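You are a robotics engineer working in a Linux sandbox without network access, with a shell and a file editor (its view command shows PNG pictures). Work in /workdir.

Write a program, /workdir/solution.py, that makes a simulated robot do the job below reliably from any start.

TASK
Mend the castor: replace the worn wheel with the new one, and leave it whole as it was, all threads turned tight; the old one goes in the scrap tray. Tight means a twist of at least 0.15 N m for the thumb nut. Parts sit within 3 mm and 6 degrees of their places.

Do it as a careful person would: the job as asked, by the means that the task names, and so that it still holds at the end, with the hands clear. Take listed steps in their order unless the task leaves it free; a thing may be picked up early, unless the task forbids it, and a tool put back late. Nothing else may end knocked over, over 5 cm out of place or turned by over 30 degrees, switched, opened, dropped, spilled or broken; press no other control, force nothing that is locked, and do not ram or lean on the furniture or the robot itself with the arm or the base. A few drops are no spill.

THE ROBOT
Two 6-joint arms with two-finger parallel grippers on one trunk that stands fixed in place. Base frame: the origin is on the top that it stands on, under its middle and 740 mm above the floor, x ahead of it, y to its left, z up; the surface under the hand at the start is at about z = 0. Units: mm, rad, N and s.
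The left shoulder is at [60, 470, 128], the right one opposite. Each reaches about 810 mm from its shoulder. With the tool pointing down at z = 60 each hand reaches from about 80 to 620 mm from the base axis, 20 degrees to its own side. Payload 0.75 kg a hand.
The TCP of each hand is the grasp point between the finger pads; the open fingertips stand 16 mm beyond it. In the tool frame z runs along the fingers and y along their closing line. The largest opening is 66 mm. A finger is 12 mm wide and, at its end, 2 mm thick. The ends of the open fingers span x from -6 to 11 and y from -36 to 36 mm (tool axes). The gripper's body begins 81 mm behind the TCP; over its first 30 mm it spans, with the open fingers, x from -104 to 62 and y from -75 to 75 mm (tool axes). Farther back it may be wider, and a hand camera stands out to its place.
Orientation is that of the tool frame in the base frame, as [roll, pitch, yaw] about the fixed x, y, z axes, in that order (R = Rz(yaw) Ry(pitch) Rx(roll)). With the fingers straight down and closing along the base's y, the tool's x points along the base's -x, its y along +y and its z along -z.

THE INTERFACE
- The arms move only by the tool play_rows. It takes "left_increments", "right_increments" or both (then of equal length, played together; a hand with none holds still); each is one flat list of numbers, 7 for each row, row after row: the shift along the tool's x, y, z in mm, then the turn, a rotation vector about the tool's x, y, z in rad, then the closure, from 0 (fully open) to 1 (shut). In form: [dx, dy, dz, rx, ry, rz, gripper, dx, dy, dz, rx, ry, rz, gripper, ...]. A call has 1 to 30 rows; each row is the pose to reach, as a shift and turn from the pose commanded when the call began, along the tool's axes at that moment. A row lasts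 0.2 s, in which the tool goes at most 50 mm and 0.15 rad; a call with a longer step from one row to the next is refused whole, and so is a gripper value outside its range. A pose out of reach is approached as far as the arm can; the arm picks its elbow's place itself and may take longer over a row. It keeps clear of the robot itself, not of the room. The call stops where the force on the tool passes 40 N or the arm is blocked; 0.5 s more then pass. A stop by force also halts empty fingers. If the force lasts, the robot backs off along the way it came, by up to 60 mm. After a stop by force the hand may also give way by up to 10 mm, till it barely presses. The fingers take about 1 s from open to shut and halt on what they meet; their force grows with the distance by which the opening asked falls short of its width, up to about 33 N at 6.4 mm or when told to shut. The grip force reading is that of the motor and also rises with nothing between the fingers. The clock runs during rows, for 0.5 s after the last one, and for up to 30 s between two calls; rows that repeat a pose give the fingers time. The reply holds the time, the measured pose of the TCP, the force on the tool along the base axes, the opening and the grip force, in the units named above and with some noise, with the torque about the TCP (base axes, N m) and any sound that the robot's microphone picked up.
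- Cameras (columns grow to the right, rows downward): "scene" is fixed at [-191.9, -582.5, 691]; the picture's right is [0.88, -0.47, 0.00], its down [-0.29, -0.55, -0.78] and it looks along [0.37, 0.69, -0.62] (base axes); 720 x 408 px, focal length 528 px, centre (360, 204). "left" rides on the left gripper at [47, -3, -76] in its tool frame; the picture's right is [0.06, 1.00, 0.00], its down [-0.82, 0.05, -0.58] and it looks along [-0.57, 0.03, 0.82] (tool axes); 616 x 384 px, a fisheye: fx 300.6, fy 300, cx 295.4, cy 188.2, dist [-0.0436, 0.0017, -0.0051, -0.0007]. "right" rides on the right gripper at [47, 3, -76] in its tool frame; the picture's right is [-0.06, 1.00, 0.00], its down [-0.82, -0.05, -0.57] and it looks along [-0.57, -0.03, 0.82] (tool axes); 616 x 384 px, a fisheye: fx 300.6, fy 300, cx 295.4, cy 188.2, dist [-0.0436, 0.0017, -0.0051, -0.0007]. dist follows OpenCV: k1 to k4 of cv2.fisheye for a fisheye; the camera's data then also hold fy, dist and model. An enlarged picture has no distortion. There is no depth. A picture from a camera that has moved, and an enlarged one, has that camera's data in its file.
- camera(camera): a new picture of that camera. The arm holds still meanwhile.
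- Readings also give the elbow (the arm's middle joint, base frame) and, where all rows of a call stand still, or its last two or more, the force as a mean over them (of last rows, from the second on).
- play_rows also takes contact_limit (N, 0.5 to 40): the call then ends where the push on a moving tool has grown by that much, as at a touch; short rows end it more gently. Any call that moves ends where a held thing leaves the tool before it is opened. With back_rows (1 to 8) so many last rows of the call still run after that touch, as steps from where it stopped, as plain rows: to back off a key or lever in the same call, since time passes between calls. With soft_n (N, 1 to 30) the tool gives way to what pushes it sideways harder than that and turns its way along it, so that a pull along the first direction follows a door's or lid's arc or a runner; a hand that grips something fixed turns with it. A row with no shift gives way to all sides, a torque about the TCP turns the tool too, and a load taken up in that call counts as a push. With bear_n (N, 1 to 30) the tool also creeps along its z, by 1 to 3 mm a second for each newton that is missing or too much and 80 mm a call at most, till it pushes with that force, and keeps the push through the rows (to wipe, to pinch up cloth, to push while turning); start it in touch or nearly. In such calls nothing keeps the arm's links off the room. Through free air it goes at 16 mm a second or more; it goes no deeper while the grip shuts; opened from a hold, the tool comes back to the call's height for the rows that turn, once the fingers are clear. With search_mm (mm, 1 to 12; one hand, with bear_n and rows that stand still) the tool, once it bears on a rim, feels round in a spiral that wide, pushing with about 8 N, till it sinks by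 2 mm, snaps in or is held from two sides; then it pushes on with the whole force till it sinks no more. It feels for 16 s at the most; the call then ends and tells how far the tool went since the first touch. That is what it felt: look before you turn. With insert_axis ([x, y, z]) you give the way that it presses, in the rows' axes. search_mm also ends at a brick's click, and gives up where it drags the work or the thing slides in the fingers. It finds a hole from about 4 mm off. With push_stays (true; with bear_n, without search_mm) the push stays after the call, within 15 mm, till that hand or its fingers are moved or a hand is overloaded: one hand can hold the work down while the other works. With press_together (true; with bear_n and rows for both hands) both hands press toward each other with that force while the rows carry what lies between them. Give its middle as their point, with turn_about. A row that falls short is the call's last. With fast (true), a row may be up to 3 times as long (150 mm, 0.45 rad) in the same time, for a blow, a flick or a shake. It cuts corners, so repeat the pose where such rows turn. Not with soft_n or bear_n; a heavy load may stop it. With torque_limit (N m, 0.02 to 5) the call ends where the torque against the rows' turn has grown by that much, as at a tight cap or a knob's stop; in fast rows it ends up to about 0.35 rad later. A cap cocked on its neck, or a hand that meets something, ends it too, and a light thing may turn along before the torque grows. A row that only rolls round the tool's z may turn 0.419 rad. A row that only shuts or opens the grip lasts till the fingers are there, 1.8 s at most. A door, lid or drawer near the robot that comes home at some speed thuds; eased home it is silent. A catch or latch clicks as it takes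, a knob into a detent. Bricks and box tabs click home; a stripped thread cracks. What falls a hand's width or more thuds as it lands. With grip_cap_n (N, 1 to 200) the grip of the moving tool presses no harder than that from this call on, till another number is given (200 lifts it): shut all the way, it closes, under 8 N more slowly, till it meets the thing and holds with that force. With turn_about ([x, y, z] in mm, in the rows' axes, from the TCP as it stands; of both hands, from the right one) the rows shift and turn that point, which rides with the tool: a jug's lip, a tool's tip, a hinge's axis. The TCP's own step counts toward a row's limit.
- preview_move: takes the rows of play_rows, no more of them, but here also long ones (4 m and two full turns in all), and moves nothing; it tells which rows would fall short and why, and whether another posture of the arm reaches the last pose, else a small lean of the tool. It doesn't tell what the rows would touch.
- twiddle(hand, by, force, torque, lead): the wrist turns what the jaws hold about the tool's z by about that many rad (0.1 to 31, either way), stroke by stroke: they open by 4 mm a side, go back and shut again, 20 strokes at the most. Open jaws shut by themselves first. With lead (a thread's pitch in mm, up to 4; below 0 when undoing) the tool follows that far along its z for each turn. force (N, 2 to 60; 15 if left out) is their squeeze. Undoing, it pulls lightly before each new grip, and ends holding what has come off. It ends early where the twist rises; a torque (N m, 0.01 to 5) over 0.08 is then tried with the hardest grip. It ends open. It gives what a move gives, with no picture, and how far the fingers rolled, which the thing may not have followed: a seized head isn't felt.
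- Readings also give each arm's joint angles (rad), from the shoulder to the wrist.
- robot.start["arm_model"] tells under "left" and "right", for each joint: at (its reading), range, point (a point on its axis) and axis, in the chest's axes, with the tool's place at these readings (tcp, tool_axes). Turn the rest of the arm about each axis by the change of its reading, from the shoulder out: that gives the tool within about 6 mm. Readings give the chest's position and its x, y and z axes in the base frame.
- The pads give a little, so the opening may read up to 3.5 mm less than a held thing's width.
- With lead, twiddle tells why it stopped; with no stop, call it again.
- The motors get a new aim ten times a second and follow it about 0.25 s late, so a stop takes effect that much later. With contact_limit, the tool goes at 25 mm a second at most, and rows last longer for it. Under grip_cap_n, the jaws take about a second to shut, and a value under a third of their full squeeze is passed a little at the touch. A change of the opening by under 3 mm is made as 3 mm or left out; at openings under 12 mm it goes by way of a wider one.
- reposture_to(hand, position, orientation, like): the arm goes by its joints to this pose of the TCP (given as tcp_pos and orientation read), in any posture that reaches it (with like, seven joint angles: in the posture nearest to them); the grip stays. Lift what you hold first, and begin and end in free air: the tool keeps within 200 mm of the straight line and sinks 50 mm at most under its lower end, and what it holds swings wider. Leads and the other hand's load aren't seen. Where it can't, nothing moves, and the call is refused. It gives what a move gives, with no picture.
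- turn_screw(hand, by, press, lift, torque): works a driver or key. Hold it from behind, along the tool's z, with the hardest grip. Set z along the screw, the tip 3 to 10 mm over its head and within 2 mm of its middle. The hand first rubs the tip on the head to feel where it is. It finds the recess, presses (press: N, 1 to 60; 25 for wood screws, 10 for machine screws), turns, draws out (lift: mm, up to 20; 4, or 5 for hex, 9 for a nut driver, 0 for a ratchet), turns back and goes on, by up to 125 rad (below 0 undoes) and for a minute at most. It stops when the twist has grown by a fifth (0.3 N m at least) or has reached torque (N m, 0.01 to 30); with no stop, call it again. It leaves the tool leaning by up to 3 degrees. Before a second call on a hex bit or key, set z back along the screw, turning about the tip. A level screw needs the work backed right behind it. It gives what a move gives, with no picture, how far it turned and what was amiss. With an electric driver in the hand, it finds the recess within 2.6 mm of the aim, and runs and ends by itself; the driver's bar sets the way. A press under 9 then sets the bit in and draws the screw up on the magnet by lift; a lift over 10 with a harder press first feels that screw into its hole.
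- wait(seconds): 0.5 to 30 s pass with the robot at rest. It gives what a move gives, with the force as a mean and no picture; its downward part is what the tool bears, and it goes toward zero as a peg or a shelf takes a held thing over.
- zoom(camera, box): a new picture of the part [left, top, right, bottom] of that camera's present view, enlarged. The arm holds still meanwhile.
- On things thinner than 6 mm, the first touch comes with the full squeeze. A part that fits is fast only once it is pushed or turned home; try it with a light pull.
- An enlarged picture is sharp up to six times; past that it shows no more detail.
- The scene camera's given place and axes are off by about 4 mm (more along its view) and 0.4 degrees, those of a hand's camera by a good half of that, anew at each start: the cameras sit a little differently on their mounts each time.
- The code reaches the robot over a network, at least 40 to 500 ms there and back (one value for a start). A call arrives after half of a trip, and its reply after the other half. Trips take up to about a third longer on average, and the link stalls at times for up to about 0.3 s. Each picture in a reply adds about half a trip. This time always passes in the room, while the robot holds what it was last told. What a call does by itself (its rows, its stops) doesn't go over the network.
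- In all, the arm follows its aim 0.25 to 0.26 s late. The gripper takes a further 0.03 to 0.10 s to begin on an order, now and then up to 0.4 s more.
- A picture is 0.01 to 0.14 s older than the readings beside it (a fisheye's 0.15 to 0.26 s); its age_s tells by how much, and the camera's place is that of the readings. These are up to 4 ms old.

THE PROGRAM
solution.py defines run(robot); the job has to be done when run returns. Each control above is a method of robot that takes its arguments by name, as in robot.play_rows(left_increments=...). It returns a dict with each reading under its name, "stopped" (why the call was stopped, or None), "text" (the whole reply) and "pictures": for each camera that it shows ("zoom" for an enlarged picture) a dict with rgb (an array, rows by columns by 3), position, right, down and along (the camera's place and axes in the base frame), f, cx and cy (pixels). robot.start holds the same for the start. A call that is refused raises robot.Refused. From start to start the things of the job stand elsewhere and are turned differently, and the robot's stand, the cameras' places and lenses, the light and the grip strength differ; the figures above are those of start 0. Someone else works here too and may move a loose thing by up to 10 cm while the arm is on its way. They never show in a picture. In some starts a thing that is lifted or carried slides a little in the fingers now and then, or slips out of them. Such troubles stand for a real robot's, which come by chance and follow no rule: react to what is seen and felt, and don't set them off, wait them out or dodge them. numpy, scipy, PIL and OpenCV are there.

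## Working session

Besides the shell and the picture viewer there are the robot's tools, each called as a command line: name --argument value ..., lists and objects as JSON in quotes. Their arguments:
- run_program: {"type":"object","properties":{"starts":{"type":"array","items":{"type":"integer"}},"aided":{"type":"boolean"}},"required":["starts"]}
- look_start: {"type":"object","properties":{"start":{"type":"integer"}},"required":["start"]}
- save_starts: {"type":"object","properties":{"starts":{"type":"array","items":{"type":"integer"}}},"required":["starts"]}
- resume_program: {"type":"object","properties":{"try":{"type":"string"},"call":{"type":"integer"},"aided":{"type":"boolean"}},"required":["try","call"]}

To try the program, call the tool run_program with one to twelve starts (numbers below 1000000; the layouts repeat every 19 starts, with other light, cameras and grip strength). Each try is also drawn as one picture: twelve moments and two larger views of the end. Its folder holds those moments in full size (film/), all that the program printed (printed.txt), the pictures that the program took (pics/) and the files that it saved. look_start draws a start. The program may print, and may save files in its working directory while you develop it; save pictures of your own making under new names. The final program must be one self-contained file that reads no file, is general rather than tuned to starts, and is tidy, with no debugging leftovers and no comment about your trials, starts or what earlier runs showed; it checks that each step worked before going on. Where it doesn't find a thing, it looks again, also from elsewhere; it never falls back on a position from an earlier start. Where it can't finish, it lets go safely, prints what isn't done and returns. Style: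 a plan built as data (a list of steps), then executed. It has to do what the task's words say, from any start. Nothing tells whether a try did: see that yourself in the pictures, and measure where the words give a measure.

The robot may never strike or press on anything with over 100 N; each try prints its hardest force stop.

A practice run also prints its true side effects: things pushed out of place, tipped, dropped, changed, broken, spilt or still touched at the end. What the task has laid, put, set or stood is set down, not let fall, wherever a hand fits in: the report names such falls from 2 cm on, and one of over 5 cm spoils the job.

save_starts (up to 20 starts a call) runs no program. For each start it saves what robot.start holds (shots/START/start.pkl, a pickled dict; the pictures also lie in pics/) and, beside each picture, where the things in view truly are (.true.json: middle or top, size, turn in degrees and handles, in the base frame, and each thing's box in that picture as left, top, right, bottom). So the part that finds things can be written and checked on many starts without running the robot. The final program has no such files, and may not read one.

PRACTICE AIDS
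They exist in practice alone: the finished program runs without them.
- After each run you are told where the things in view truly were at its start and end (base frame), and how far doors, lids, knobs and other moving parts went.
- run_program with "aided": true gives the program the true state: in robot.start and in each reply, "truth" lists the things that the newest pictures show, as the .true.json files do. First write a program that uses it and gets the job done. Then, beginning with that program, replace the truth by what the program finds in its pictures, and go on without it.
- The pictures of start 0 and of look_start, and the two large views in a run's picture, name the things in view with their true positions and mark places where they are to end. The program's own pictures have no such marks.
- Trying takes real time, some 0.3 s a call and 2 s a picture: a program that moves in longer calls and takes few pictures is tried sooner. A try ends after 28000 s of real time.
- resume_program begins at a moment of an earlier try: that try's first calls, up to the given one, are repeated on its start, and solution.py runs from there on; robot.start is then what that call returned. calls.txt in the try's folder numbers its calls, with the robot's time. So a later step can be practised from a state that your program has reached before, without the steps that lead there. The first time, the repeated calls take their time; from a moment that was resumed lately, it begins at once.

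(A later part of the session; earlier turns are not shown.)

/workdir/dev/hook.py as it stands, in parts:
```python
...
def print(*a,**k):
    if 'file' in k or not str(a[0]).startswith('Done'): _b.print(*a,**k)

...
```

```bash
cd /workdir; sed -n 381,700p src/d.py; cat dev/hook.py dev/exp_tip.py
```

```text
        """The pinch point that brings the part in the fingers to a place."""
        return place - axes @ arm.hold

    def touch_down(self, arm, place, axes):
        point = self.bring(arm, place, axes)
        self.bench.places[arm.held] = place
        arm.glide(point + 48 * UP, axes, step=14)
        arm.glide(point - 4 * UP, axes, step=5, touching=True, contact_limit=14)

    def set_down(self, arm, place, axes):
        """Lower the part in the fingers on to the bench or the tray's floor, and leave it there."""
        part = arm.held
        self.touch_down(arm, place, axes)
        if arm.load[2] > place[2] + 5:
            self.bench.blocked.append(place)
            raise Setback(f'something is in the way of the {part.name}')
        self.let_go(arm, place, within=15)

    def let_go(self, arm, place, within):
        part = arm.held
        arm.open(part.opening)
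        self.lift(arm)
        self.confirm(arm, part, place, within)

    def put_aside(self, arm):
        grasp = self.choose(arm.held, [FREE_SPOT], [arm], [arm.lean])
        self.hover(arm, grasp.place, grasp.axes)
        self.check_hold(arm, arm.look())
        self.set_down(arm, grasp.place, grasp.axes)

    def centre(self, arm, axes, height, within=.5):
        """See how the part sits in the fingers and bring it in line with the axle, at a height."""
        self.check_hold(arm, arm.look(jig=self.bench.jig))
        arm.settle(self.bring(arm, self.bench.axle(height), axes), axes, step=5, within=within)

    def lower(self, arm, depth):
        """Lower the part in the fingers to a height, and feel for the way where it catches."""
        while arm.load[2] > depth + 1.5:
            height = max(arm.load[2] - 9, depth - 2)
            arm.glide(self.bring(arm, self.bench.axle(height), arm.pose[1]), step=3, touching=True)
            reached = arm.load[2]
            if reached > max(height + 3.5, depth + 1.5):
                arm.feel_in()
                if arm.load[2] > reached - 1.5:
                    return

    def slide_on(self, arm, axes, depth):
        """Bring the part in the fingers down the axle to a height. Returns whether it got there.

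        The axle guides the other parts, but the cap has play and is kept in the middle by sight.
        """
        jig, is_cap = self.bench.jig, arm.held is CAP
        self.centre(arm, axes, AXLE_TOP + 11, within=1.5)
        for height in (NUT.seat + 4, CAP.seat + 5) if is_cap else (AXLE_TOP + 4,):
            self.centre(arm, axes, height)
        for _ in range(3):
            self.lower(arm, depth)
            for _ in range(3):
                if is_cap and apart(arm.load, jig) > .8:
                    arm.trim(self.bring(arm, self.bench.axle(depth), arm.pose[1]))
            self.check_hold(arm, arm.look(jig=jig))
            if arm.load[2] < depth + 2.3 and apart(arm.load, jig) < (1.6 if is_cap else 3):
                return True
            self.centre(arm, axes, arm.load[2] + 4)
        return False

    # ---- turning the nut

    def nut_turner(self, then_aside):
        """The hand, the lean and the range of yaws that turn the nut best."""
        options = [(arm, lean, self.bench.strokes(arm, lean)) for arm in self.working for lean in LEANS]
        options.sort(key=lambda option: 3 * option[1] - np.ptp(option[2]) - .2 * (option[0] in self.busy))
        for arm, lean, yaws in options:
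            if np.ptp(yaws) > .6 and not (then_aside and self.bench.parking(arm, NUT, lean).cost > 80):
                return arm, lean, yaws
        raise Setback('no hand has room to turn the nut')

    def nut_pinch(self, lean):
        return pinch_for(NUT, self.bench.axle(min(self.nut_height, THREAD_TOP)), attitude(0, lean))

    def grip_nut(self, arm, yaw, lean):
        arm.settle(self.nut_pinch(lean), attitude(yaw, lean), step=5, within=1.)
        arm.shut()
        if not arm.grips(NUT):
            self.bench.unsure.add(NUT)
            raise Setback('the fingers have not got the nut')

    def work_nut(self, arm, lean, yaws, **options):
        """Turn the nut stroke by stroke from the first yaw to the second.

        After each stroke, still holding the nut, yield where it was gripped and whether it stopped the hand.
        """
        self.hover(arm, self.bench.jig, attitude(yaws[0], lean))
        arm.open(NUT.opening)
        self.confirm(arm, NUT, self.bench.axle(min(self.nut_height, THREAD_TOP)), within=8)
        rise = (yaws[1] - yaws[0]) * PITCH / (2 * np.pi)
        for _ in range(int(10 * PITCH / abs(rise))):
            self.grip_nut(arm, yaws[0], lean)
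            gripped = at_height(self.bench.jig, arm.pose[0][2])
            stopped = arm.twist(gripped, gripped + UP * (rise - 1), yaws, lean, **options)
            share = (arm.yaw(np.mean(yaws)) - yaws[0]) / (yaws[1] - yaws[0])
            self.nut_height = max(self.nut_height + share * rise, NUT.seat)
            yield gripped, stopped
            if arm.pose[0][2] > gripped[2] + 2 or arm.pushing and self.nut_height > THREAD_TOP - PITCH:
                arm.glide(gripped - 2 * UP, step=5)
            self.swing_back(arm, yaws, lean)
        raise Setback('the nut turns on and on')

    def swing_back(self, arm, yaws, lean):
        point = self.nut_pinch(lean)
        arm.open(NUT.opening)
        arm.twist(point, point, (arm.yaw(np.mean(yaws)), yaws[0]), lean)

    def nip_up(self, arm, yaws, lean):
        """Grip the nut anew and turn it on in small steps. Returns the greatest twist that it took."""
        self.swing_back(arm, yaws, lean)
        friction = abs(arm.wrist_twist)
        self.grip_nut(arm, yaws[0], lean)
        greatest = 0
        for yaw in np.arange(yaws[0] - .1, max(yaws[1], yaws[0] - 1.6), -.1):
            arm.follow([arm.solve(self.nut_pinch(lean), attitude(yaw, lean))[0]], touching=True)
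            greatest = max(greatest, (arm.wrist_twist - friction) / np.cos(lean))
            if greatest > self.TIGHT:
                break
        return greatest

    # ---- the steps

    def survey(self):
        """Find the things, then learn from the jig where each hand truly is."""
        bench = self.bench
        for arm in self.arms:
            self.rest(arm)
        bench.jig = self.find_stand('jig', JIG_PATTERN, JIG_SOLIDS, np.pi, 1.)
        self.find_tray()
        bench.leaflet = self.find_leaflet()
        bench.places = {part: bench.axle(part.seat) for part in (CAP, NUT, SPACER, WORN_WHEEL)}
        bench.unsure = {NEW_WHEEL}
        self.find(NEW_WHEEL)
        self.working = [arm for arm in self.arms
                        if any(bench.grasp(arm, CAP, bench.axle(175), lean).cost < np.inf for lean in LEANS)]
        for arm in self.working:
            axes = self.choose(CAP, [bench.axle(175)], [arm], wanted=30).axes
            for height in (185, 165):
                self.hover(arm, bench.jig, axes, height)
                arm.look(jig=bench.jig, search=True)
            self.hover(arm, bench.jig, axes)
            self.confirm(arm, CAP, bench.axle(CAP.seat), within=5)
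        bench.places[CAP] = bench.axle(CAP.seat)

    def take_off(self, part):
        """Take a part off the axle and lay it on the bench."""
        if any(arm.held is part for arm in self.arms) or self.bench.on_axle(self.find(part)):
            self.put_aside(self.fetch(part, FREE_SPOT))

    def undo_nut(self):
        """Turn the nut till a light pull takes it off the axle. Ends with it in the fingers."""
        if any(arm.held for arm in self.arms) or not self.bench.on_axle(self.find(NUT)):
            return
        arm, lean, yaws = self.nut_turner(then_aside=True)
        for gripped, _ in self.work_nut(arm, lean, yaws):
            if self.nut_height > THREAD_TOP - PITCH / 2 or arm.pose[0][2] > gripped[2] + 3:
                arm.glide(gripped + 10 * UP, step=3, touching=True)
                risen = arm.pose[0][2] - gripped[2]
                if not arm.grips(NUT):
                    raise Setback('the fingers have slid off the nut')
                if risen > 5.5:
                    return self.take_hold(arm, NUT, self.bench.axle(THREAD_TOP + risen), lean)

    def scrap(self, part):
        """Lay a part in the scrap tray."""
        bench = self.bench
        place = self.find_tray()
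        if not any(arm.held for arm in self.arms) and bench.in_tray(self.find(part)):
            return
        arm = self.fetch(part, place)
        axes = self.choose(part, [place], [arm], [arm.lean], wanted=25).axes
        self.hover(arm, place, axes)
        view = arm.look(Arm.WIDE_VIEW)
        self.check_hold(arm, view)
        view.hide(part.outline + arm.load, margin=6)
        arm.hide_fingers(view)
        if agreement(view, TRAY_PATTERN, bench.tray) < .85:
            bench.tray = None
            raise Setback('the tray is not where it was')
        self.set_down(arm, place, axes)

    def fit(self, part):
        """Slide a part on to the axle: the nut as far as its thread, the others to their seats."""
        bench = self.bench
        seat = bench.axle(THREAD_TOP if part is NUT else part.seat)
        within = 6 if part in (NUT, CAP) else 2.3
        if not any(arm.held for arm in self.arms) and length(self.find(part) - seat) < within:
            return
        arm = self.fetch(part, seat)
        axes = self.choose(part, [seat], [arm], [arm.lean]).axes
        self.hover(arm, seat, axes)
        self.link.sounds.clear()
        if not self.slide_on(arm, axes, seat[2]):
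            self.lift(arm)
            self.put_aside(arm)
            raise Setback(f'the {part.name} does not go on the axle')
        bench.places[part] = seat
        if part is NUT:
            self.nut_height = THREAD_TOP
        self.let_go(arm, seat, within)

    def tighten_nut(self):
        """Run the nut down its thread and turn it tight."""
        if not self.bench.on_axle(self.find(NUT)):
            self.fit(NUT)
        arm, lean, yaws = self.nut_turner(then_aside=False)
        for _, stopped in self.work_nut(arm, lean, yaws[::-1], torque_limit=.13):
            twist = self.nip_up(arm, yaws[::-1], lean) if stopped else 0
            if twist > .8 * self.TIGHT:
                break
        arm.open(NUT.opening)
        self.lift(arm)
        if self.nut_height > NUT.seat + 2.5:
            raise Setback('the nut binds before it is down')
        self.confirm(arm, NUT, self.bench.axle(NUT.seat), within=8)
        print(f'The thumb nut has taken a twist of {twist:.2f} N m')

    def press_cap(self):
        """Press on the cap with the fingertips till it has snapped home."""
        self.fit(CAP)
        seat = self.bench.axle(CAP.seat)
        grasp = self.choose(CAP, [seat])
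        arm, axes = grasp.arm, grasp.axes
        self.hover(arm, seat, axes)
        arm.look(jig=self.bench.jig)
        arm.open(13)
        point = seat + UP * (CAP.height + tips_below(axes))
        arm.settle(point + 8 * UP, axes, within=1.2)
        for depth in range(0, 26, 5):
            arm.follow([arm.solve(point - depth * UP, axes)[0]], touching=True)
            if depth >= 15 and self.link.heard('snap') or arm.read('wrist_force')[2] > 25:
                break
        self.lift(arm)
        arm.open(WIDEST)
        self.confirm(arm, CAP, seat, within=6)
        if not self.link.heard('snap'):
            self.fetch(CAP, seat)
            raise Setback('the cap does not snap home')

    def withdraw(self):
        for arm in self.arms:
            self.rest(arm)

    # ---- after a setback

    def recover(self):
        """Bring the hands up, and let go of whatever is not meant to be carried."""
        for arm in self.busy:
            if not arm.held and arm.closure == 1:
                arm.open(min(WIDEST, arm.opening + 16))
            self.lift(arm)

    def give_up(self):
        """Lay down what is held and take the hands away."""
        self.recover()
        for arm in self.arms:
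            if arm.held:
                self.put_aside(arm)
        self.withdraw()


# ---------------------------------------------------------------------------- the plan

@dataclass(frozen=True)
class Step:
    title: str
    action: Callable
    arguments: tuple = ()
    tries: int = 6


PLAN = [
    Step('find the things', Job.survey, tries=3),
    Step('take off the cap', Job.take_off, (CAP,)),
    Step('undo the thumb nut', Job.undo_nut),
    Step('lay the thumb nut aside', Job.take_off, (NUT,)),
    Step('take off the spacer', Job.take_off, (SPACER,)),
    Step('put the worn wheel in the scrap tray', Job.scrap, (WORN_WHEEL,)),
    Step('fit the new wheel', Job.fit, (NEW_WHEEL,)),
    Step('fit the spacer', Job.fit, (SPACER,)),
    Step('put the thumb nut on the axle', Job.fit, (NUT,)),
    Step('turn the thumb nut tight', Job.tighten_nut),
    Step('put the cap on', Job.fit, (CAP,)),
    Step('press the cap home', Job.press_cap),
    Step('take the hands clear', Job.withdraw),
]


def attempt(job, step):
    """Try a step till it works. Returns whether it did."""
    for tried in range(step.tries):
        try:
            if tried:
                job.recover()
            step.action(job, *step.arguments)
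            return True
        except (Setback, job.link.robot.Refused, ValueError, cv2.error) as setback:
            print(f'Setback ({step.title}): {setback}')
    return False


def run(robot):
    job = Job(robot)
    for index, step in enumerate(PLAN):
        if not attempt(job, step):
            attempt(job, Step('let go', Job.give_up, tries=3))
            print('Not done: ' + '; '.join(left.title for left in PLAN[index:]))
            return
        print(f'Done: {step.title}')

# ---- development hook
import sys as _sys, time as _time, pickle as _pickle
np.set_printoptions(precision=1,suppress=True,linewidth=200)
_L=open('log.txt','w'); _N=[0]; _J=[None]; _T=[None]; _t0=_time.time(); _V=[]
def _say(*a): print(*a,file=_L,flush=True)
def _who():
    f=_sys._getframe(2); n=[]
    while f:
        if f.f_code.co_name not in ('play','follow','attempt','run','<module>','_call','_init') and not f.f_code.co_name.startswith(('_','<')) and f.f_code.co_filename==_who.__code__.co_filename: n.append(f.f_code.co_name)
        f=f.f_back
    return '.'.join(n[::-1][1:])
_oc=Link.call
def _call(self,name,**k):
    r=_oc(self,name,**k); _N[0]+=1; J=_J[0]
    if r.get('truth'): _T[0]=r['truth']
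    if name=='play_rows':
        A=[a for a in J.arms if a.side+'_increments' in k][0]; p,ax=A.pose; o=J.bench.axle(0) if J.bench.jig is not None else 0
        s='%d %.0fs %s %s n%d %s y%.2f t%.1f F%s T%.2f w%.1f'%(_N[0],r['time_s'],A.side[0],_who(),len(k[A.side+'_increments'])//7,p-o,np.arctan2(-ax[0,1],ax[1,1]),np.degrees(np.arccos(min(1,-ax[2,2]))),A.read('wrist_force').round().astype(int),A.wrist_twist,A.opening)
        if A.held: s+=' load%s'%(A.load-o)
        near=[t for t in (_T[0] or []) if 'foot_top_z' in t and 'centre' in t and t['name'] not in('leaflet','scrap tray') and (A.held and t['name'].endswith(A.held.name) or 'nut' in _who() and t['name']=='thumb nut')]
        for t in near: s+=' true[%d %d %d t%d y%d]'%(t['centre'][0]-_C[0],t['centre'][1]-_C[1],t['foot_top_z'][0],t['tilt'],t['yaw'])
        if r['stopped']: s+=' STOP '+r['stopped'][15:90]
        s+=''.join(' |'+l[:130] for l in r['text'].split('\n') if l.startswith('heard') or 'out of reach' in l or 'first touch' in l)
        _say(s)
    else: _say('%d %s %s'%(_N[0],name,_who()))
    return r
Link.call=_call
_C=np.zeros(2)
_oi=Job.__init__
def _init(self,robot):
    _oi(self,robot); _J[0]=self
    for t in robot.start.get('truth') or []:
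        if t['name']=='hub cap' and 'centre' in t: _C[:]=t['centre'][:2]
Job.__init__=_init
def _draw(view,solids,tag,pre='o'):
    im=(np.clip(view.image/1.3,0,1)**.8*255).astype(np.uint8)
    for P in solids: cv2.polylines(im,[cv2.convexHull(np.int32(np.clip(view.project(P),-5000,5000)*16))],True,(255,255,0),1,cv2.LINE_AA,4)
    cv2.putText(im,tag,(4,20),0,.7,(255,0,255),2); cv2.imwrite(pre+'%03d.jpg'%_N[0],im[...,::-1])
_of=fit_part
def fit_part(view,part,place,spread,yaw=0.,hinge=UP,turn=.2):
    f=_of(view,part,place,spread,yaw,hinge,turn); o=_J[0].bench.axle(0); m=UP*part.tall/2; tilt=turn if turn<.1 else 0
    if spread[0]==6 and part.on_side: return f
    _say('     fit',part.name,'from',place-o,'to',f.values[:3]-o,'tilt %.1f sup %.2f'%(np.degrees(f.values[3]),f.support),[(t['centre'][0]-_C[0],t['centre'][1]-_C[1],t['foot_top_z'][0],t['tilt']) for t in (_T[0] or []) if t['name'].endswith(part.name) and 'foot_top_z' in t and 'centre' in t].__repr__().replace('np.float64','').replace('.0',''))
    _V.append((_N[0],part.name,view.position,view.axes,view.focal,view.centre,np.array(place),spread,np.array(hinge),tilt,f.values,f.support,o,_C.copy(),[t for t in (_T[0] or []) if t['name'].endswith(part.name) and 'centre' in t],cv2.imencode('.png',view.open)[1]))
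    _draw(view,[(part.outline-m)@about(hinge,f.values[3]).T+m+f.values[:3]],'%d %s %.2f'%(_N[0],part.name,f.support))
    return f
_oa=Arm.align
_ofo=fit_outlines; _LF=[None]
def fit_outlines(*a,**k):
    _LF[0]=_ofo(*a,**k); return _LF[0]
def _align(self,view,camera,jig,search):
    b=self.pose[0]
    try: _oa(self,view,camera,jig,search)
    finally:
        sup=_LF[0].support
        _say('     align',self.pose[0]-b,'sup %.2f'%sup,*((np.degrees(self.errors[:9]),self.errors[9:]) if search else ()))
        if search or sup<.3:
            view.position,view.axes=camera(self.errors); p,ax=self.pose
            _draw(view,[placed(P,jig) for P,_ in JIG_SOLIDS]+[p+(t-PINCH)@ax.T for t in fingertips(self.opening)],'%d align %.2f'%(_N[0],sup),'a')
Arm.align=_align
_oat=attempt
def attempt(job,step):
    _say('=====',step.title,'real %.0f s'%(_time.time()-_t0)); ok=_oat(job,step); B=job.bench
    if step.action is Job.survey: _say('jig',B.jig,'tray',B.tray,'leaflet',B.leaflet,'new',B.places.get(NEW_WHEEL))
    _pickle.dump(_V,open('fits.pkl','wb'))
    return ok
_os=Setback.__init__
def _sinit(self,*a): _say('!!!!!',*a); _os(self,*a)
Setback.__init__=_sinit
_or=run
def run(robot):
    _or(robot); print('calls',_N[0],'robot time',_J[0].link.readings['time_s'],'real %.0f'%(_time.time()-_t0))
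import builtins as _b
def print(*a,**k):
    if 'file' in k or not str(a[0]).startswith('Done'): _b.print(*a,**k)

_osi=Bench.sight
def _sight(self,view,part):
    r=_osi(self,view,part)
    if r:
        l=self.lies[part]; _say('     sight',part.name,self.places[part]-self.axle(0),'top',np.array(l.top)); _draw(view,[l.outline+self.places[part]],'%d %s sighted'%(_N[0],part.name),'s')
    return r
Bench.sight=_sight
def _spoil(job,part):
    B=job.bench; B.lies[part]=part.facing(-UP)
    job.put_aside(job.fetch(part,FREE_SPOT))
    arm=job.busy[0]; job.hover(arm,B.places[part],attitude(0,0)); job.bench.unsure.add(part); job.find(part)
    B.lies[part]=part.facing(-UP)
    job.put_aside(job.fetch(part,FREE_SPOT))
PLAN[2:]=[Step('spoil cap',_spoil,(CAP,),2),PLAN[2],PLAN[3],Step('spoil nut',_spoil,(NUT,),2)]
```

```bash
cd /workdir; grep -n "=====\|!!!!\|sight \|STOP\|out of reach" runs/034_start3/log.txt | cut -c1-260 | tail -30; echo; grep -n "=====\|!!!!\|sight \|STOP\|out of reach" runs/034_start13/log.txt | cut -c1-260 | tail -40
```

```text
1:===== find the things real 0 s
9:     sight new wheel [-28.6 151.5  -0. ] top [0. 0. 1.]
32:===== take off the cap real 17 s
55:===== spoil cap real 35 s
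79:     sight cap [-128.1  -35.     0.2] top [ 0.4 -0.9  0. ]
80:58 116s r tip_over.pick_up.hover.cross n14 [-130.2  -30.1  134.7] y0.26 t15.7 F[-2 -5 -2] T-0.05 w55.1 |right hand out of reach, approached as far as the arm can: row 12 (row 12: the arm would meet the robot's body; short by 1.0 mm an
81:!!!!! the right hand was stopped on its way
82:59 117s r tip_over.pick_up.hover.cross n17 [-130.6  -30.2  133.7] y0.28 t15.1 F[-1 -6 -2] T-0.00 w55.1 |right hand out of reach, approached as far as the arm can: row 3 (row 3: the arm would meet the robot's body; short by 2.0 mm and 
83:!!!!! the right hand was stopped on its way
84:===== let go real 60 s

1:===== find the things real 0 s
9:     sight new wheel [ 39.5 148.7  -0. ] top [0. 0. 1.]
33:===== take off the cap real 18 s
52:36 68s l put_aside.set_down.touch_down.glide n14 [-76.8 174.8  10.1] y-0.01 t0.2 F[0 2 2] T0.01 w38.8 load[-76.5 174.9  -0.3] true[-77 175 0 t0 y-90] STOP 14 (left hand): the force on the tool changed by as much as was asked; the 
58:===== spoil cap real 35 s
88:     sight cap [-95.   80.6  -0. ] top [0.8 0.6 0. ]
112:     sight cap [ 151.9 -144.7   -0.1] top [0. 0. 1.]
140:     sight cap [ 125.7 -124.5    0.1] top [0. 0. 1.]
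166:     sight cap [ 199.9 -203.    -0.2] top [ 1. -0.  0.]
192:     sight cap [ 135.8 -167.8    0.1] top [0. 0. 1.]
209:166 328s r set_down.touch_down.glide n14 [ 125.2 -123.4   13.4] y0.15 t0.4 F[2 1 3] T-0.01 w38.8 load[ 125.1 -123.5    3.8] true[123 -125 0 t179 y-149] STOP 14 (right hand): the force on the tool changed by as much as was asked; the
215:===== undo the thumb nut real 154 s
273:===== lay the thumb nut aside real 194 s
278:229 457s l put_aside.set_down.touch_down.glide n14 [-75.8 173.9   8.3] y0.00 t0.2 F[0 2 4] T-0.02 w23.8 load[-75.1 173.8  -0.6] true[-75 175 0 t0 y-72] STOP 14 (left hand): the force on the tool changed by as much as was asked; the 
284:===== spoil nut real 202 s
309:     sight thumb nut [-99.8  46.5  -0. ] top [-0.3 -1.   0. ]
310:!!!!! no hand has room to turn the thumb nut over
311:255 510s l tip_over.pick_up.hover.cross n13 [-101.7   49.1  135.4] y-0.06 t11.6 F[ 0  4 -2] T0.01 w40.6 |left hand out of reach, approached as far as the arm can: row 9 (row 9: the arm would meet the robot's body; short by 0.0 mm and 0
312:!!!!! the left hand was stopped on its way
313:===== let go real 223 s
```

```bash
cd /workdir; sed -n 58,214p runs/034_start13/log.txt | grep -v "align\|settle" | cut -c1-215; ls runs/034_start13
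```

```text
===== spoil cap real 35 s
41 77s l tip_over.pick_up.hover.cross n12 [-75.8 172.3 136.2] y0.44 t40.3 F[0 0 2] T0.05 w54.8
42 78s l tip_over.pick_up.open n1 [-75.9 172.4 136.2] y0.45 t40.3 F[-1  0  1] T0.03 w54.8
43 zoom tip_over.pick_up.confirm.look.picture
     fit cap from [-76.6 174.6   0.7] to [-75.1 174.5  -0.5] tilt 0.6 sup 1.00 [((-77), (175), 0, 0)]
45 zoom tip_over.pick_up.confirm.look.picture
     fit cap from [-75.1 174.5  -0.5] to [-75.4 174.8  -4.9] tilt -0.2 sup 1.00 [((-77), (175), 0, 0)]
54 94s l tip_over.pick_up.shut n1 [-75.4 173.1   5.5] y0.46 t39.7 F[ 4  0 12] T0.07 w38.0
55 97s l tip_over.pick_up.take_hold.lift.glide n13 [-74.1 172.6  74.2] y0.47 t38.8 F[ 0 -1 -4] T0.03 w38.0 load[-73.2 172.9  63.9] true[-74 173 68 t1 y-88]
56 100s l tip_over.pick_up.take_hold.lift.glide n12 [-73.8 173.3 132.7] y0.47 t38.6 F[ 1  0 -4] T0.00 w38.0 load[-72.8 173.7 122.4] true[-74 174 126 t1 y-88]
57 104s l tip_over.hover.cross n17 [-81.7 121.1 135.7] y-1.17 t11.8 F[ 1 -5  1] T0.02 w38.0 load[-88.5 128.7 118.7] true[-82 125 117 t45 y-175]
58 108s l tip_over.hover.cross n16 [-100.9   75.7  132.4] y-2.55 t39.7 F[-2  4 -1] T-0.03 w38.0 load[-102.8   74.6  112.7] true[-96 79 107 t79 y119]
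59 110s l tip_over.touch_down.glide n8 [-96.6  74.7  69.9] y-2.56 t40.1 F[ 1 -1  3] T0.01 w38.0 load[-98.5  73.4  50.2] true[-92 78 45 t80 y119]
60 114s l tip_over.touch_down.glide n14 [-98.5  74.1  18.6] y-2.54 t40.6 F[ 2  5 14] T0.01 w38.0 load[-100.6   72.6   -1.1] true[-94 78 -6 t80 y120]
61 115s l tip_over.open n2 [-98.7  73.7  18.7] y-2.54 t41.0 F[1 3 9] T-0.04 w38.0
62 116s l tip_over.open n1 [-98.8  72.6  17.4] y-2.54 t41.1 F[0 1 3] T-0.06 w55.0
63 119s l tip_over.lift.glide n13 [-100.6   73.1  136.2] y-2.53 t40.8 F[-1  1 -3] T-0.01 w55.0
64 123s l tip_over.hover.cross n14 [-104.    78.8  132.1] y-0.98 t28.9 F[-1  4 -1] T0.01 w55.0
65 126s l tip_over.hover.cross n14 [-98.5  76.6 132.4] y0.45 t17.2 F[-1  4 -1] T0.01 w55.0
66 zoom find.near_and_far.look.picture
     fit cap from [-94.4  80.6   0. ] to [-99.   77.3  -0. ] tilt 0.1 sup 0.51 [((-96), (80), -8, 90)]
     sight cap [-95.   80.6  -0. ] top [0.8 0.6 0. ]
67 129s l tip_over.pick_up.hover.cross n7 [-94.5  77.4 136.7] y0.63 t17.2 F[ 0 -2 -1] T-0.04 w55.0
68 130s l tip_over.pick_up.open n1 [-94.5  77.5 136.7] y0.63 t17.2 F[ 0 -2 -2] T-0.05 w55.0
69 zoom tip_over.pick_up.confirm.look.picture
     fit cap from [-95.   80.6  -0. ] to [-94.7  80.5  -0.1] tilt -1.9 sup 0.97 [((-96), (80), -8, 90)]
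71 zoom tip_over.pick_up.confirm.look.picture
     fit cap from [-94.7  80.5  -0.1] to [-94.5  80.8  -0.5] tilt -1.6 sup 1.00 [((-96), (80), -8, 90)]
74 139s l tip_over.pick_up.shut n1 [-94.3  82.1  17.8] y0.63 t17.4 F[0 1 3] T0.02 w38.9
75 142s l tip_over.pick_up.take_hold.lift.glide n12 [-94.   82.6  79.1] y0.64 t17.3 F[ 0 -1 -3] T0.04 w38.9 load[-94.7  82.   60.8] true[-95 81 53 t90 y126]
76 145s l tip_over.pick_up.take_hold.lift.glide n11 [-93.5  83.6 133.1] y0.64 t17.1 F[ 0 -2 -4] T-0.01 w38.9 load[-94.1  83.  114.8] true[-95 83 107 t90 y126]
77 148s l tip_over.hover.cross n13 [ 41.8 -55.  130. ] y-0.22 t13.8 F[-2  6  0] T0.03 w38.9 load[ 33.1 -54.  110.5] true[41 -55 101 t59 y56]
78 151s l tip_over.hover.cross n12 [ 146.7 -151.   125.6] y-0.89 t39.1 F[-3  7  0] T-0.05 w38.9 load[ 147.1 -151.4  104.2] true[147 -150 100 t34 y8]
79 153s l tip_over.touch_down.glide n8 [ 148.9 -150.1   71.3] y-0.90 t40.1 F[ 0 -1  2] T0.05 w38.9 load[ 149.4 -150.9   50. ] true[149 -149 46 t33 y7]
80 157s l tip_over.touch_down.glide n14 [ 152.8 -149.6   20.2] y-0.90 t40.4 F[2 0 4] T0.03 w38.9 load[ 153.4 -150.4   -1.1] true[152 -149 -4 t33 y7]
81 158s l tip_over.open n2 [ 152.9 -149.8   20.2] y-0.90 t40.4 F[-3  2  4] T-0.04 w38.9
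82 160s l tip_over.open n1 [ 153.6 -149.5   20.6] y-0.90 t40.5 F[ 0 -3  1] T0.05 w55.0
83 164s l tip_over.lift.glide n13 [ 156.6 -148.8  135.7] y-0.90 t40.6 F[ 0 -1 -5] T-0.04 w55.0
84 167s l tip_over.hover.cross n14 [ 161.3 -153.3  133.9] y0.61 t27.1 F[-4  7 -2] T-0.04 w55.0
85 170s l tip_over.hover.cross n13 [ 150.1 -151.   133.7] y1.80 t16.9 F[-3  6 -2] T0.00 w55.0
86 zoom find.near_and_far.look.picture
     fit cap from [ 152.4 -145.     0. ] to [ 151.9 -144.7   -0.1] tilt 0.1 sup 1.00 [((152), (-147), 0, 0)]
     sight cap [ 151.9 -144.7   -0.1] top [0. 0. 1.]
87 176s l pick_up.hover.rest.cross n22 [ 42.6 302.4 299.8] y-0.00 t1.7 F[ 3 -2  3] T-0.00 w55.0
88 180s r pick_up.hover.cross n18 [ 151.8 -145.4  121.5] y-0.74 t1.5 F[-5 -8 -2] T0.03 w66.0
89 182s r pick_up.open n1 [ 151.9 -145.2  121.6] y-0.75 t1.4 F[-2 -3  0] T-0.00 w55.0
90 zoom pick_up.confirm.look.picture
     fit cap from [ 151.9 -144.7   -0.1] to [ 153.9 -144.9    0.3] tilt 0.8 sup 0.78 [((152), (-147), 0, 0)]
93 zoom pick_up.confirm.look.picture
     fit cap from [ 153.9 -144.9    0.3] to [ 153.3 -145.3    0.1] tilt -0.9 sup 0.72 [((152), (-147), 0, 0)]
96 191s r pick_up.shut n1 [ 152.3 -145.    11.1] y-0.75 t0.1 F[2 2 7] T0.01 w38.3
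97 194s r pick_up.take_hold.lift.glide n12 [ 152.1 -147.    73.5] y-0.75 t0.4 F[ 1  1 -3] T-0.02 w38.3 load[ 152.7 -147.6   62.6] true[152 -149 62 t1 y2]
98 197s r pick_up.take_hold.lift.glide n12 [ 152.5 -146.2  134.2] y-0.75 t0.3 F[-1 -1 -3] T0.00 w38.3 load[ 153.2 -146.8  123.3] true[153 -148 123 t0 y2]
99 200s r hover.cross n12 [ 124.7 -125.3  132.4] y0.15 t0.4 F[-4 -9 -2] T-0.03 w38.2 load[ 125.6 -125.3  121.5] true[125 -127 121 t1 y53]
100 zoom look.picture
     fit cap from [ 125.6 -125.3  121.5] to [ 126.2 -125.2  121.4] tilt -0.7 sup 0.99 [((125), (-127), 121, 1)]
101 203s r set_down.touch_down.glide n9 [ 124.7 -123.2   61.4] y0.16 t0.5 F[0 2 3] T-0.00 w38.2 load[ 126.3 -122.9   50.4] true[125 -124 50 t0 y54]
102 206s r set_down.touch_down.glide n14 [ 123.4 -126.    10.7] y0.14 t0.2 F[ 0  3 13] T-0.05 w38.2 load[ 124.9 -125.8   -0.3] true[123 -127 0 t0 y53]
103 207s r set_down.let_go.open n2 [ 123.4 -126.    10.8] y0.14 t0.2 F[2 5 8] T-0.02 w38.2
104 209s r set_down.let_go.open n1 [ 123.4 -127.5    9.8] y0.14 t0.2 F[1 2 2] T-0.01 w55.1
105 212s r set_down.let_go.lift.glide n14 [ 123.2 -129.1  131.6] y0.14 t1.0 F[ 0  1 -4] T-0.01 w55.1
106 zoom set_down.let_go.confirm.look.picture
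     fit cap from [ 125. -125.    0.] to [ 125.7 -124.3    0.4] tilt 0.3 sup 0.95 [((123), (-127), 0, 0)]
107 215s r cross n7 [ 125.6 -124.5  135.5] y0.00 t0.3 F[-3 -5 -1] T0.02 w55.1
108 zoom near_and_far.look.picture
     fit cap from [ 124.8 -124.5    0. ] to [ 125.7 -124.5    0.1] tilt -0.2 sup 1.00 [((123), (-127), 0, 0)]
     sight cap [ 125.7 -124.5    0.1] top [0. 0. 1.]
109 219s r tip_over.pick_up.hover.cross n14 [ 126.6 -123.7  138.6] y-0.91 t40.2 F[6 6 0] T0.03 w55.1
110 220s r tip_over.pick_up.open n1 [ 126.5 -123.8  138.6] y-0.91 t40.2 F[7 7 0] T0.03 w55.1
111 zoom tip_over.pick_up.confirm.look.picture
     fit cap from [ 125.7 -124.5    0.1] to [ 125.6 -126.4   -1. ] tilt 0.4 sup 1.00 [((123), (-127), 0, 0)]
115 zoom tip_over.pick_up.confirm.look.picture
     fit cap from [ 125.6 -126.4   -1. ] to [ 125.3 -126.3   -4.4] tilt -0.2 sup 1.00 [((123), (-127), 0, 0)]
120 233s r tip_over.pick_up.shut n1 [ 124.2 -127.8    7.3] y-0.90 t40.5 F[0 0 2] T0.01 w37.6
121 236s r tip_over.pick_up.take_hold.lift.glide n13 [ 124.3 -129.1   77.2] y-0.90 t40.4 F[ 0  0 -3] T-0.02 w37.6 load[ 123.9 -128.9   65.6] true[123 -130 70 t0 y53]
122 239s r tip_over.pick_up.take_hold.lift.glide n12 [ 124.4 -129.   135.1] y-0.89 t40.4 F[ 0  1 -5] T0.03 w37.6 load[ 124.  -128.8  123.4] true[123 -129 127 t0 y54]
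123 244s r tip_over.hover.cross n19 [ 198.6 -198.3  139.2] y-0.01 t40.6 F[3 9 0] T-0.06 w37.6 load[ 202.3 -198.2  118.1] true[194 -200 116 t81 y92]
124 246s r tip_over.touch_down.glide n9 [ 196.7 -199.8   67.8] y-0.00 t40.3 F[0 2 3] T-0.04 w37.6 load[ 200.2 -199.8   46.8] true[192 -201 44 t81 y92]
125 250s r tip_over.touch_down.glide n14 [ 198.5 -199.4   20. ] y0.00 t40.5 F[-2 -1  8] T-0.01 w37.6 load[ 202.1 -199.3   -1. ] true[194 -201 -4 t81 y93]
126 251s r tip_over.open n2 [ 198.7 -199.1   20. ] y0.01 t40.5 F[-1 -2  6] T0.03 w37.6
127 252s r tip_over.open n1 [ 198.5 -199.6   17.9] y0.01 t40.2 F[0 0 2] T-0.04 w54.6
128 255s r tip_over.lift.glide n13 [ 198.1 -203.3  135.9] y0.00 t39.9 F[ 0 -2 -3] T0.03 w54.6
129 258s r tip_over.hover.cross n11 [ 200.5 -199.1  131.4] y-0.00 t0.3 F[-6 -6 -2] T-0.04 w54.6
130 zoom find.near_and_far.look.picture
     fit cap from [ 200.5 -203.6    0. ] to [ 198.5 -202.8   -0.1] tilt 0.3 sup 0.46 [((193), (-206), 0, 90)]
     sight cap [ 199.9 -203.    -0.2] top [ 1. -0.  0.]
131 261s r tip_over.pick_up.hover.cross n6 [ 199.7 -202.8  134.9] y-0.02 t5.8 F[-7 -7 -3] T0.00 w54.6
132 262s r tip_over.pick_up.open n1 [ 199.8 -202.8  134.9] y-0.02 t5.8 F[-6 -6 -2] T-0.03 w54.6
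133 zoom tip_over.pick_up.confirm.look.picture
     fit cap from [ 199.9 -203.    -0.2] to [ 200.2 -203.3   -0.7] tilt 0.1 sup 0.81 [((193), (-206), 0, 90)]
137 zoom tip_over.pick_up.confirm.look.picture
     fit cap from [ 200.2 -203.3   -0.7] to [ 200.6 -203.8   -1.3] tilt -0.3 sup 0.77 [((193), (-206), 0, 90)]
140 272s r tip_over.pick_up.shut n1 [ 201.3 -203.7   17.5] y-0.02 t5.6 F[ 4  4 10] T0.01 w38.9
141 275s r tip_over.pick_up.take_hold.lift.glide n12 [ 199.9 -204.3   79.2] y-0.02 t6.0 F[ 1  0 -4] T-0.01 w38.9 load[ 199.1 -204.2   60.4] true[192 -206 61 t90 y89]
142 278s r tip_over.pick_up.take_hold.lift.glide n11 [ 199.8 -204.2  133.6] y-0.02 t5.8 F[ 0  1 -4] T-0.00 w38.8 load[ 199.1 -204.   114.9] true[192 -206 116 t90 y89]
143 282s r tip_over.hover.cross n12 [ 146.9 -167.6  137.2] y1.22 t20.8 F[4 7 1] T0.05 w38.8 load[ 143.8 -173.6  115.6] true[144 -175 112 t116 y161]
144 284s r tip_over.hover.cross n11 [ 123.4 -151.9  134.3] y1.95 t42.7 F[-5 -4  0] T0.02 w38.8 load[ 122.8 -150.2  111.9] true[124 -158 108 t138 y-157]
145 287s r tip_over.touch_down.glide n8 [ 128.  -148.1   72.5] y1.95 t43.0 F[0 1 2] T0.01 w38.8 load[ 127.3 -146.3   50. ] true[128 -153 47 t139 y-157]
146 290s r tip_over.touch_down.glide n14 [ 126.1 -151.5   23.6] y1.94 t43.5 F[ 0 -2  8] T-0.04 w38.8 load[ 125.4 -149.5    1.1] true[126 -157 -3 t139 y-158]
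147 291s r tip_over.open n2 [ 126.2 -151.5   23.7] y1.94 t43.8 F[1 1 4] T0.01 w38.8
148 292s r tip_over.open n1 [ 125.5 -152.4   22. ] y1.94 t43.8 F[1 2 1] T0.02 w54.8
149 296s r tip_over.lift.glide n13 [ 125.5 -153.3  136.4] y1.94 t43.7 F[ 0  1 -4] T-0.05 w54.8
150 299s r tip_over.hover.cross n12 [ 107.5 -151.2  131.6] y1.00 t17.9 F[-2 -5 -2] T-0.01 w54.8
151 302s r tip_over.hover.cross n11 [ 124.6 -150.7  132. ] y-0.00 t0.3 F[-4 -7 -2] T0.01 w54.8
152 zoom find.near_and_far.look.picture
     fit cap from [ 135.6 -167.3    0. ] to [ 135.8 -167.8    0.1] tilt -0.6 sup 0.86 [((132), (-170), 0, 180)]
     sight cap [ 135.8 -167.8    0.1] top [0. 0. 1.]
153 304s r pick_up.hover.cross n6 [ 136.  -167.   136.3] y-0.01 t0.3 F[5 9 1] T-0.02 w54.8
154 305s r pick_up.open n1 [ 136.  -167.1  136.3] y-0.01 t0.3 F[6 8 0] T0.01 w54.8
155 zoom pick_up.confirm.look.picture
     fit cap from [ 135.8 -167.8    0.1] to [ 136.2 -167.3    0.3] tilt -0.2 sup 0.91 [((132), (-170), 0, 180)]
157 zoom pick_up.confirm.look.picture
     fit cap from [ 136.2 -167.3    0.3] to [ 134.4 -168.3    3.9] tilt 0.9 sup 0.73 [((132), (-170), 0, 180)]
160 313s r pick_up.shut n1 [ 134.3 -168.1   13.5] y0.00 t0.3 F[2 1 7] T-0.04 w38.8
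161 316s r pick_up.take_hold.lift.glide n12 [ 132.5 -169.9   74.5] y-0.00 t0.6 F[ 0  0 -4] T-0.01 w38.8 load[ 132.5 -170.    64.9] true[130 -171 61 t180 y-158]
162 319s r pick_up.take_hold.lift.glide n12 [ 132.4 -169.8  133.5] y0.01 t0.6 F[-1  0 -4] T-0.02 w38.8 load[ 132.4 -169.9  123.9] true[130 -172 120 t180 y-157]
163 322s r hover.cross n8 [ 125.2 -125.8  134.7] y0.14 t0.2 F[-5 -9 -4] T-0.02 w38.8 load[ 125.3 -125.7  125.2] true[123 -128 121 t179 y-150]
164 zoom look.picture
     fit cap from [ 125.3 -125.7  125.2] to [ 124.9 -126.   125.1] tilt -1.2 sup 0.96 [((123), (-128), 121, 179)]
165 325s r set_down.touch_down.glide n9 [ 127.6 -124.    59.6] y0.15 t0.4 F[2 1 2] T-0.00 w38.8 load[ 127.6 -124.2   49.9] true[126 -126 46 t179 y-149]
166 328s r set_down.touch_down.glide n14 [ 125.2 -123.4   13.4] y0.15 t0.4 F[2 1 3] T-0.01 w38.8 load[ 125.1 -123.5    3.8] true[123 -125 0 t179 y-149] STOP 14 (right hand): the force on the tool changed by as much 
167 329s r set_down.let_go.open n2 [ 125.2 -123.4   13.5] y0.15 t0.4 F[0 1 0] T-0.04 w38.8
168 331s r set_down.let_go.open n1 [ 125.3 -123.2   13.5] y0.15 t0.6 F[0 1 1] T-0.05 w54.7
169 334s r set_down.let_go.lift.glide n14 [ 123.8 -124.4  131.1] y0.15 t0.2 F[ 0  0 -4] T0.00 w54.7
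170 zoom set_down.let_go.confirm.look.picture
     fit cap from [ 125. -125.    0.] to [ 126.8 -122.     0.3] tilt 0.6 sup 0.84 [((123), (-125), 0, 180)]
a008.jpg
a010.jpg
a016.jpg
a018.jpg
calls.txt
film
film.png
fits.pkl
log.txt
o006.jpg
o012.jpg
o020.jpg
o034.jpg
o040.jpg
o043.jpg
o045.jpg
o066.jpg
o069.jpg
o071.jpg
o086.jpg
o090.jpg
o093.jpg
o100.jpg
o106.jpg
o108.jpg
o111.jpg
o115.jpg
o130.jpg
o133.jpg
o137.jpg
o152.jpg
o155.jpg
o157.jpg
o164.jpg
o170.jpg
o175.jpg
o227.jpg
o233.jpg
o236.jpg
o239.jpg
o254.jpg
pics
printed.txt
s006.jpg
s066.jpg
s086.jpg
s108.jpg
s130.jpg
s152.jpg
s254.jpg
solution.py
```

```bash
cd /workdir; python3 - <<'E'
import cv2,numpy as np
d='runs/034_start13/'
names=['o086','o090','o093','s130','o152','o155','o157','o170','s254']
ims=[]
for n in names:
    im=cv2.imread(d+n+'.jpg'); h,w=im.shape[:2]
    ims.append(cv2.resize(im,(440,440*h//w)))
H=max(i.shape[0] for i in ims)
ims=[cv2.copyMakeBorder(i,0,H-i.shape[0],0,0,0) for i in ims]
cv2.imwrite('v/x.png',np.vstack([np.hstack(ims[i:i+3]) for i in (0,3,6)]))
print(im.shape)
E
```

```text
(616, 616, 3)
```

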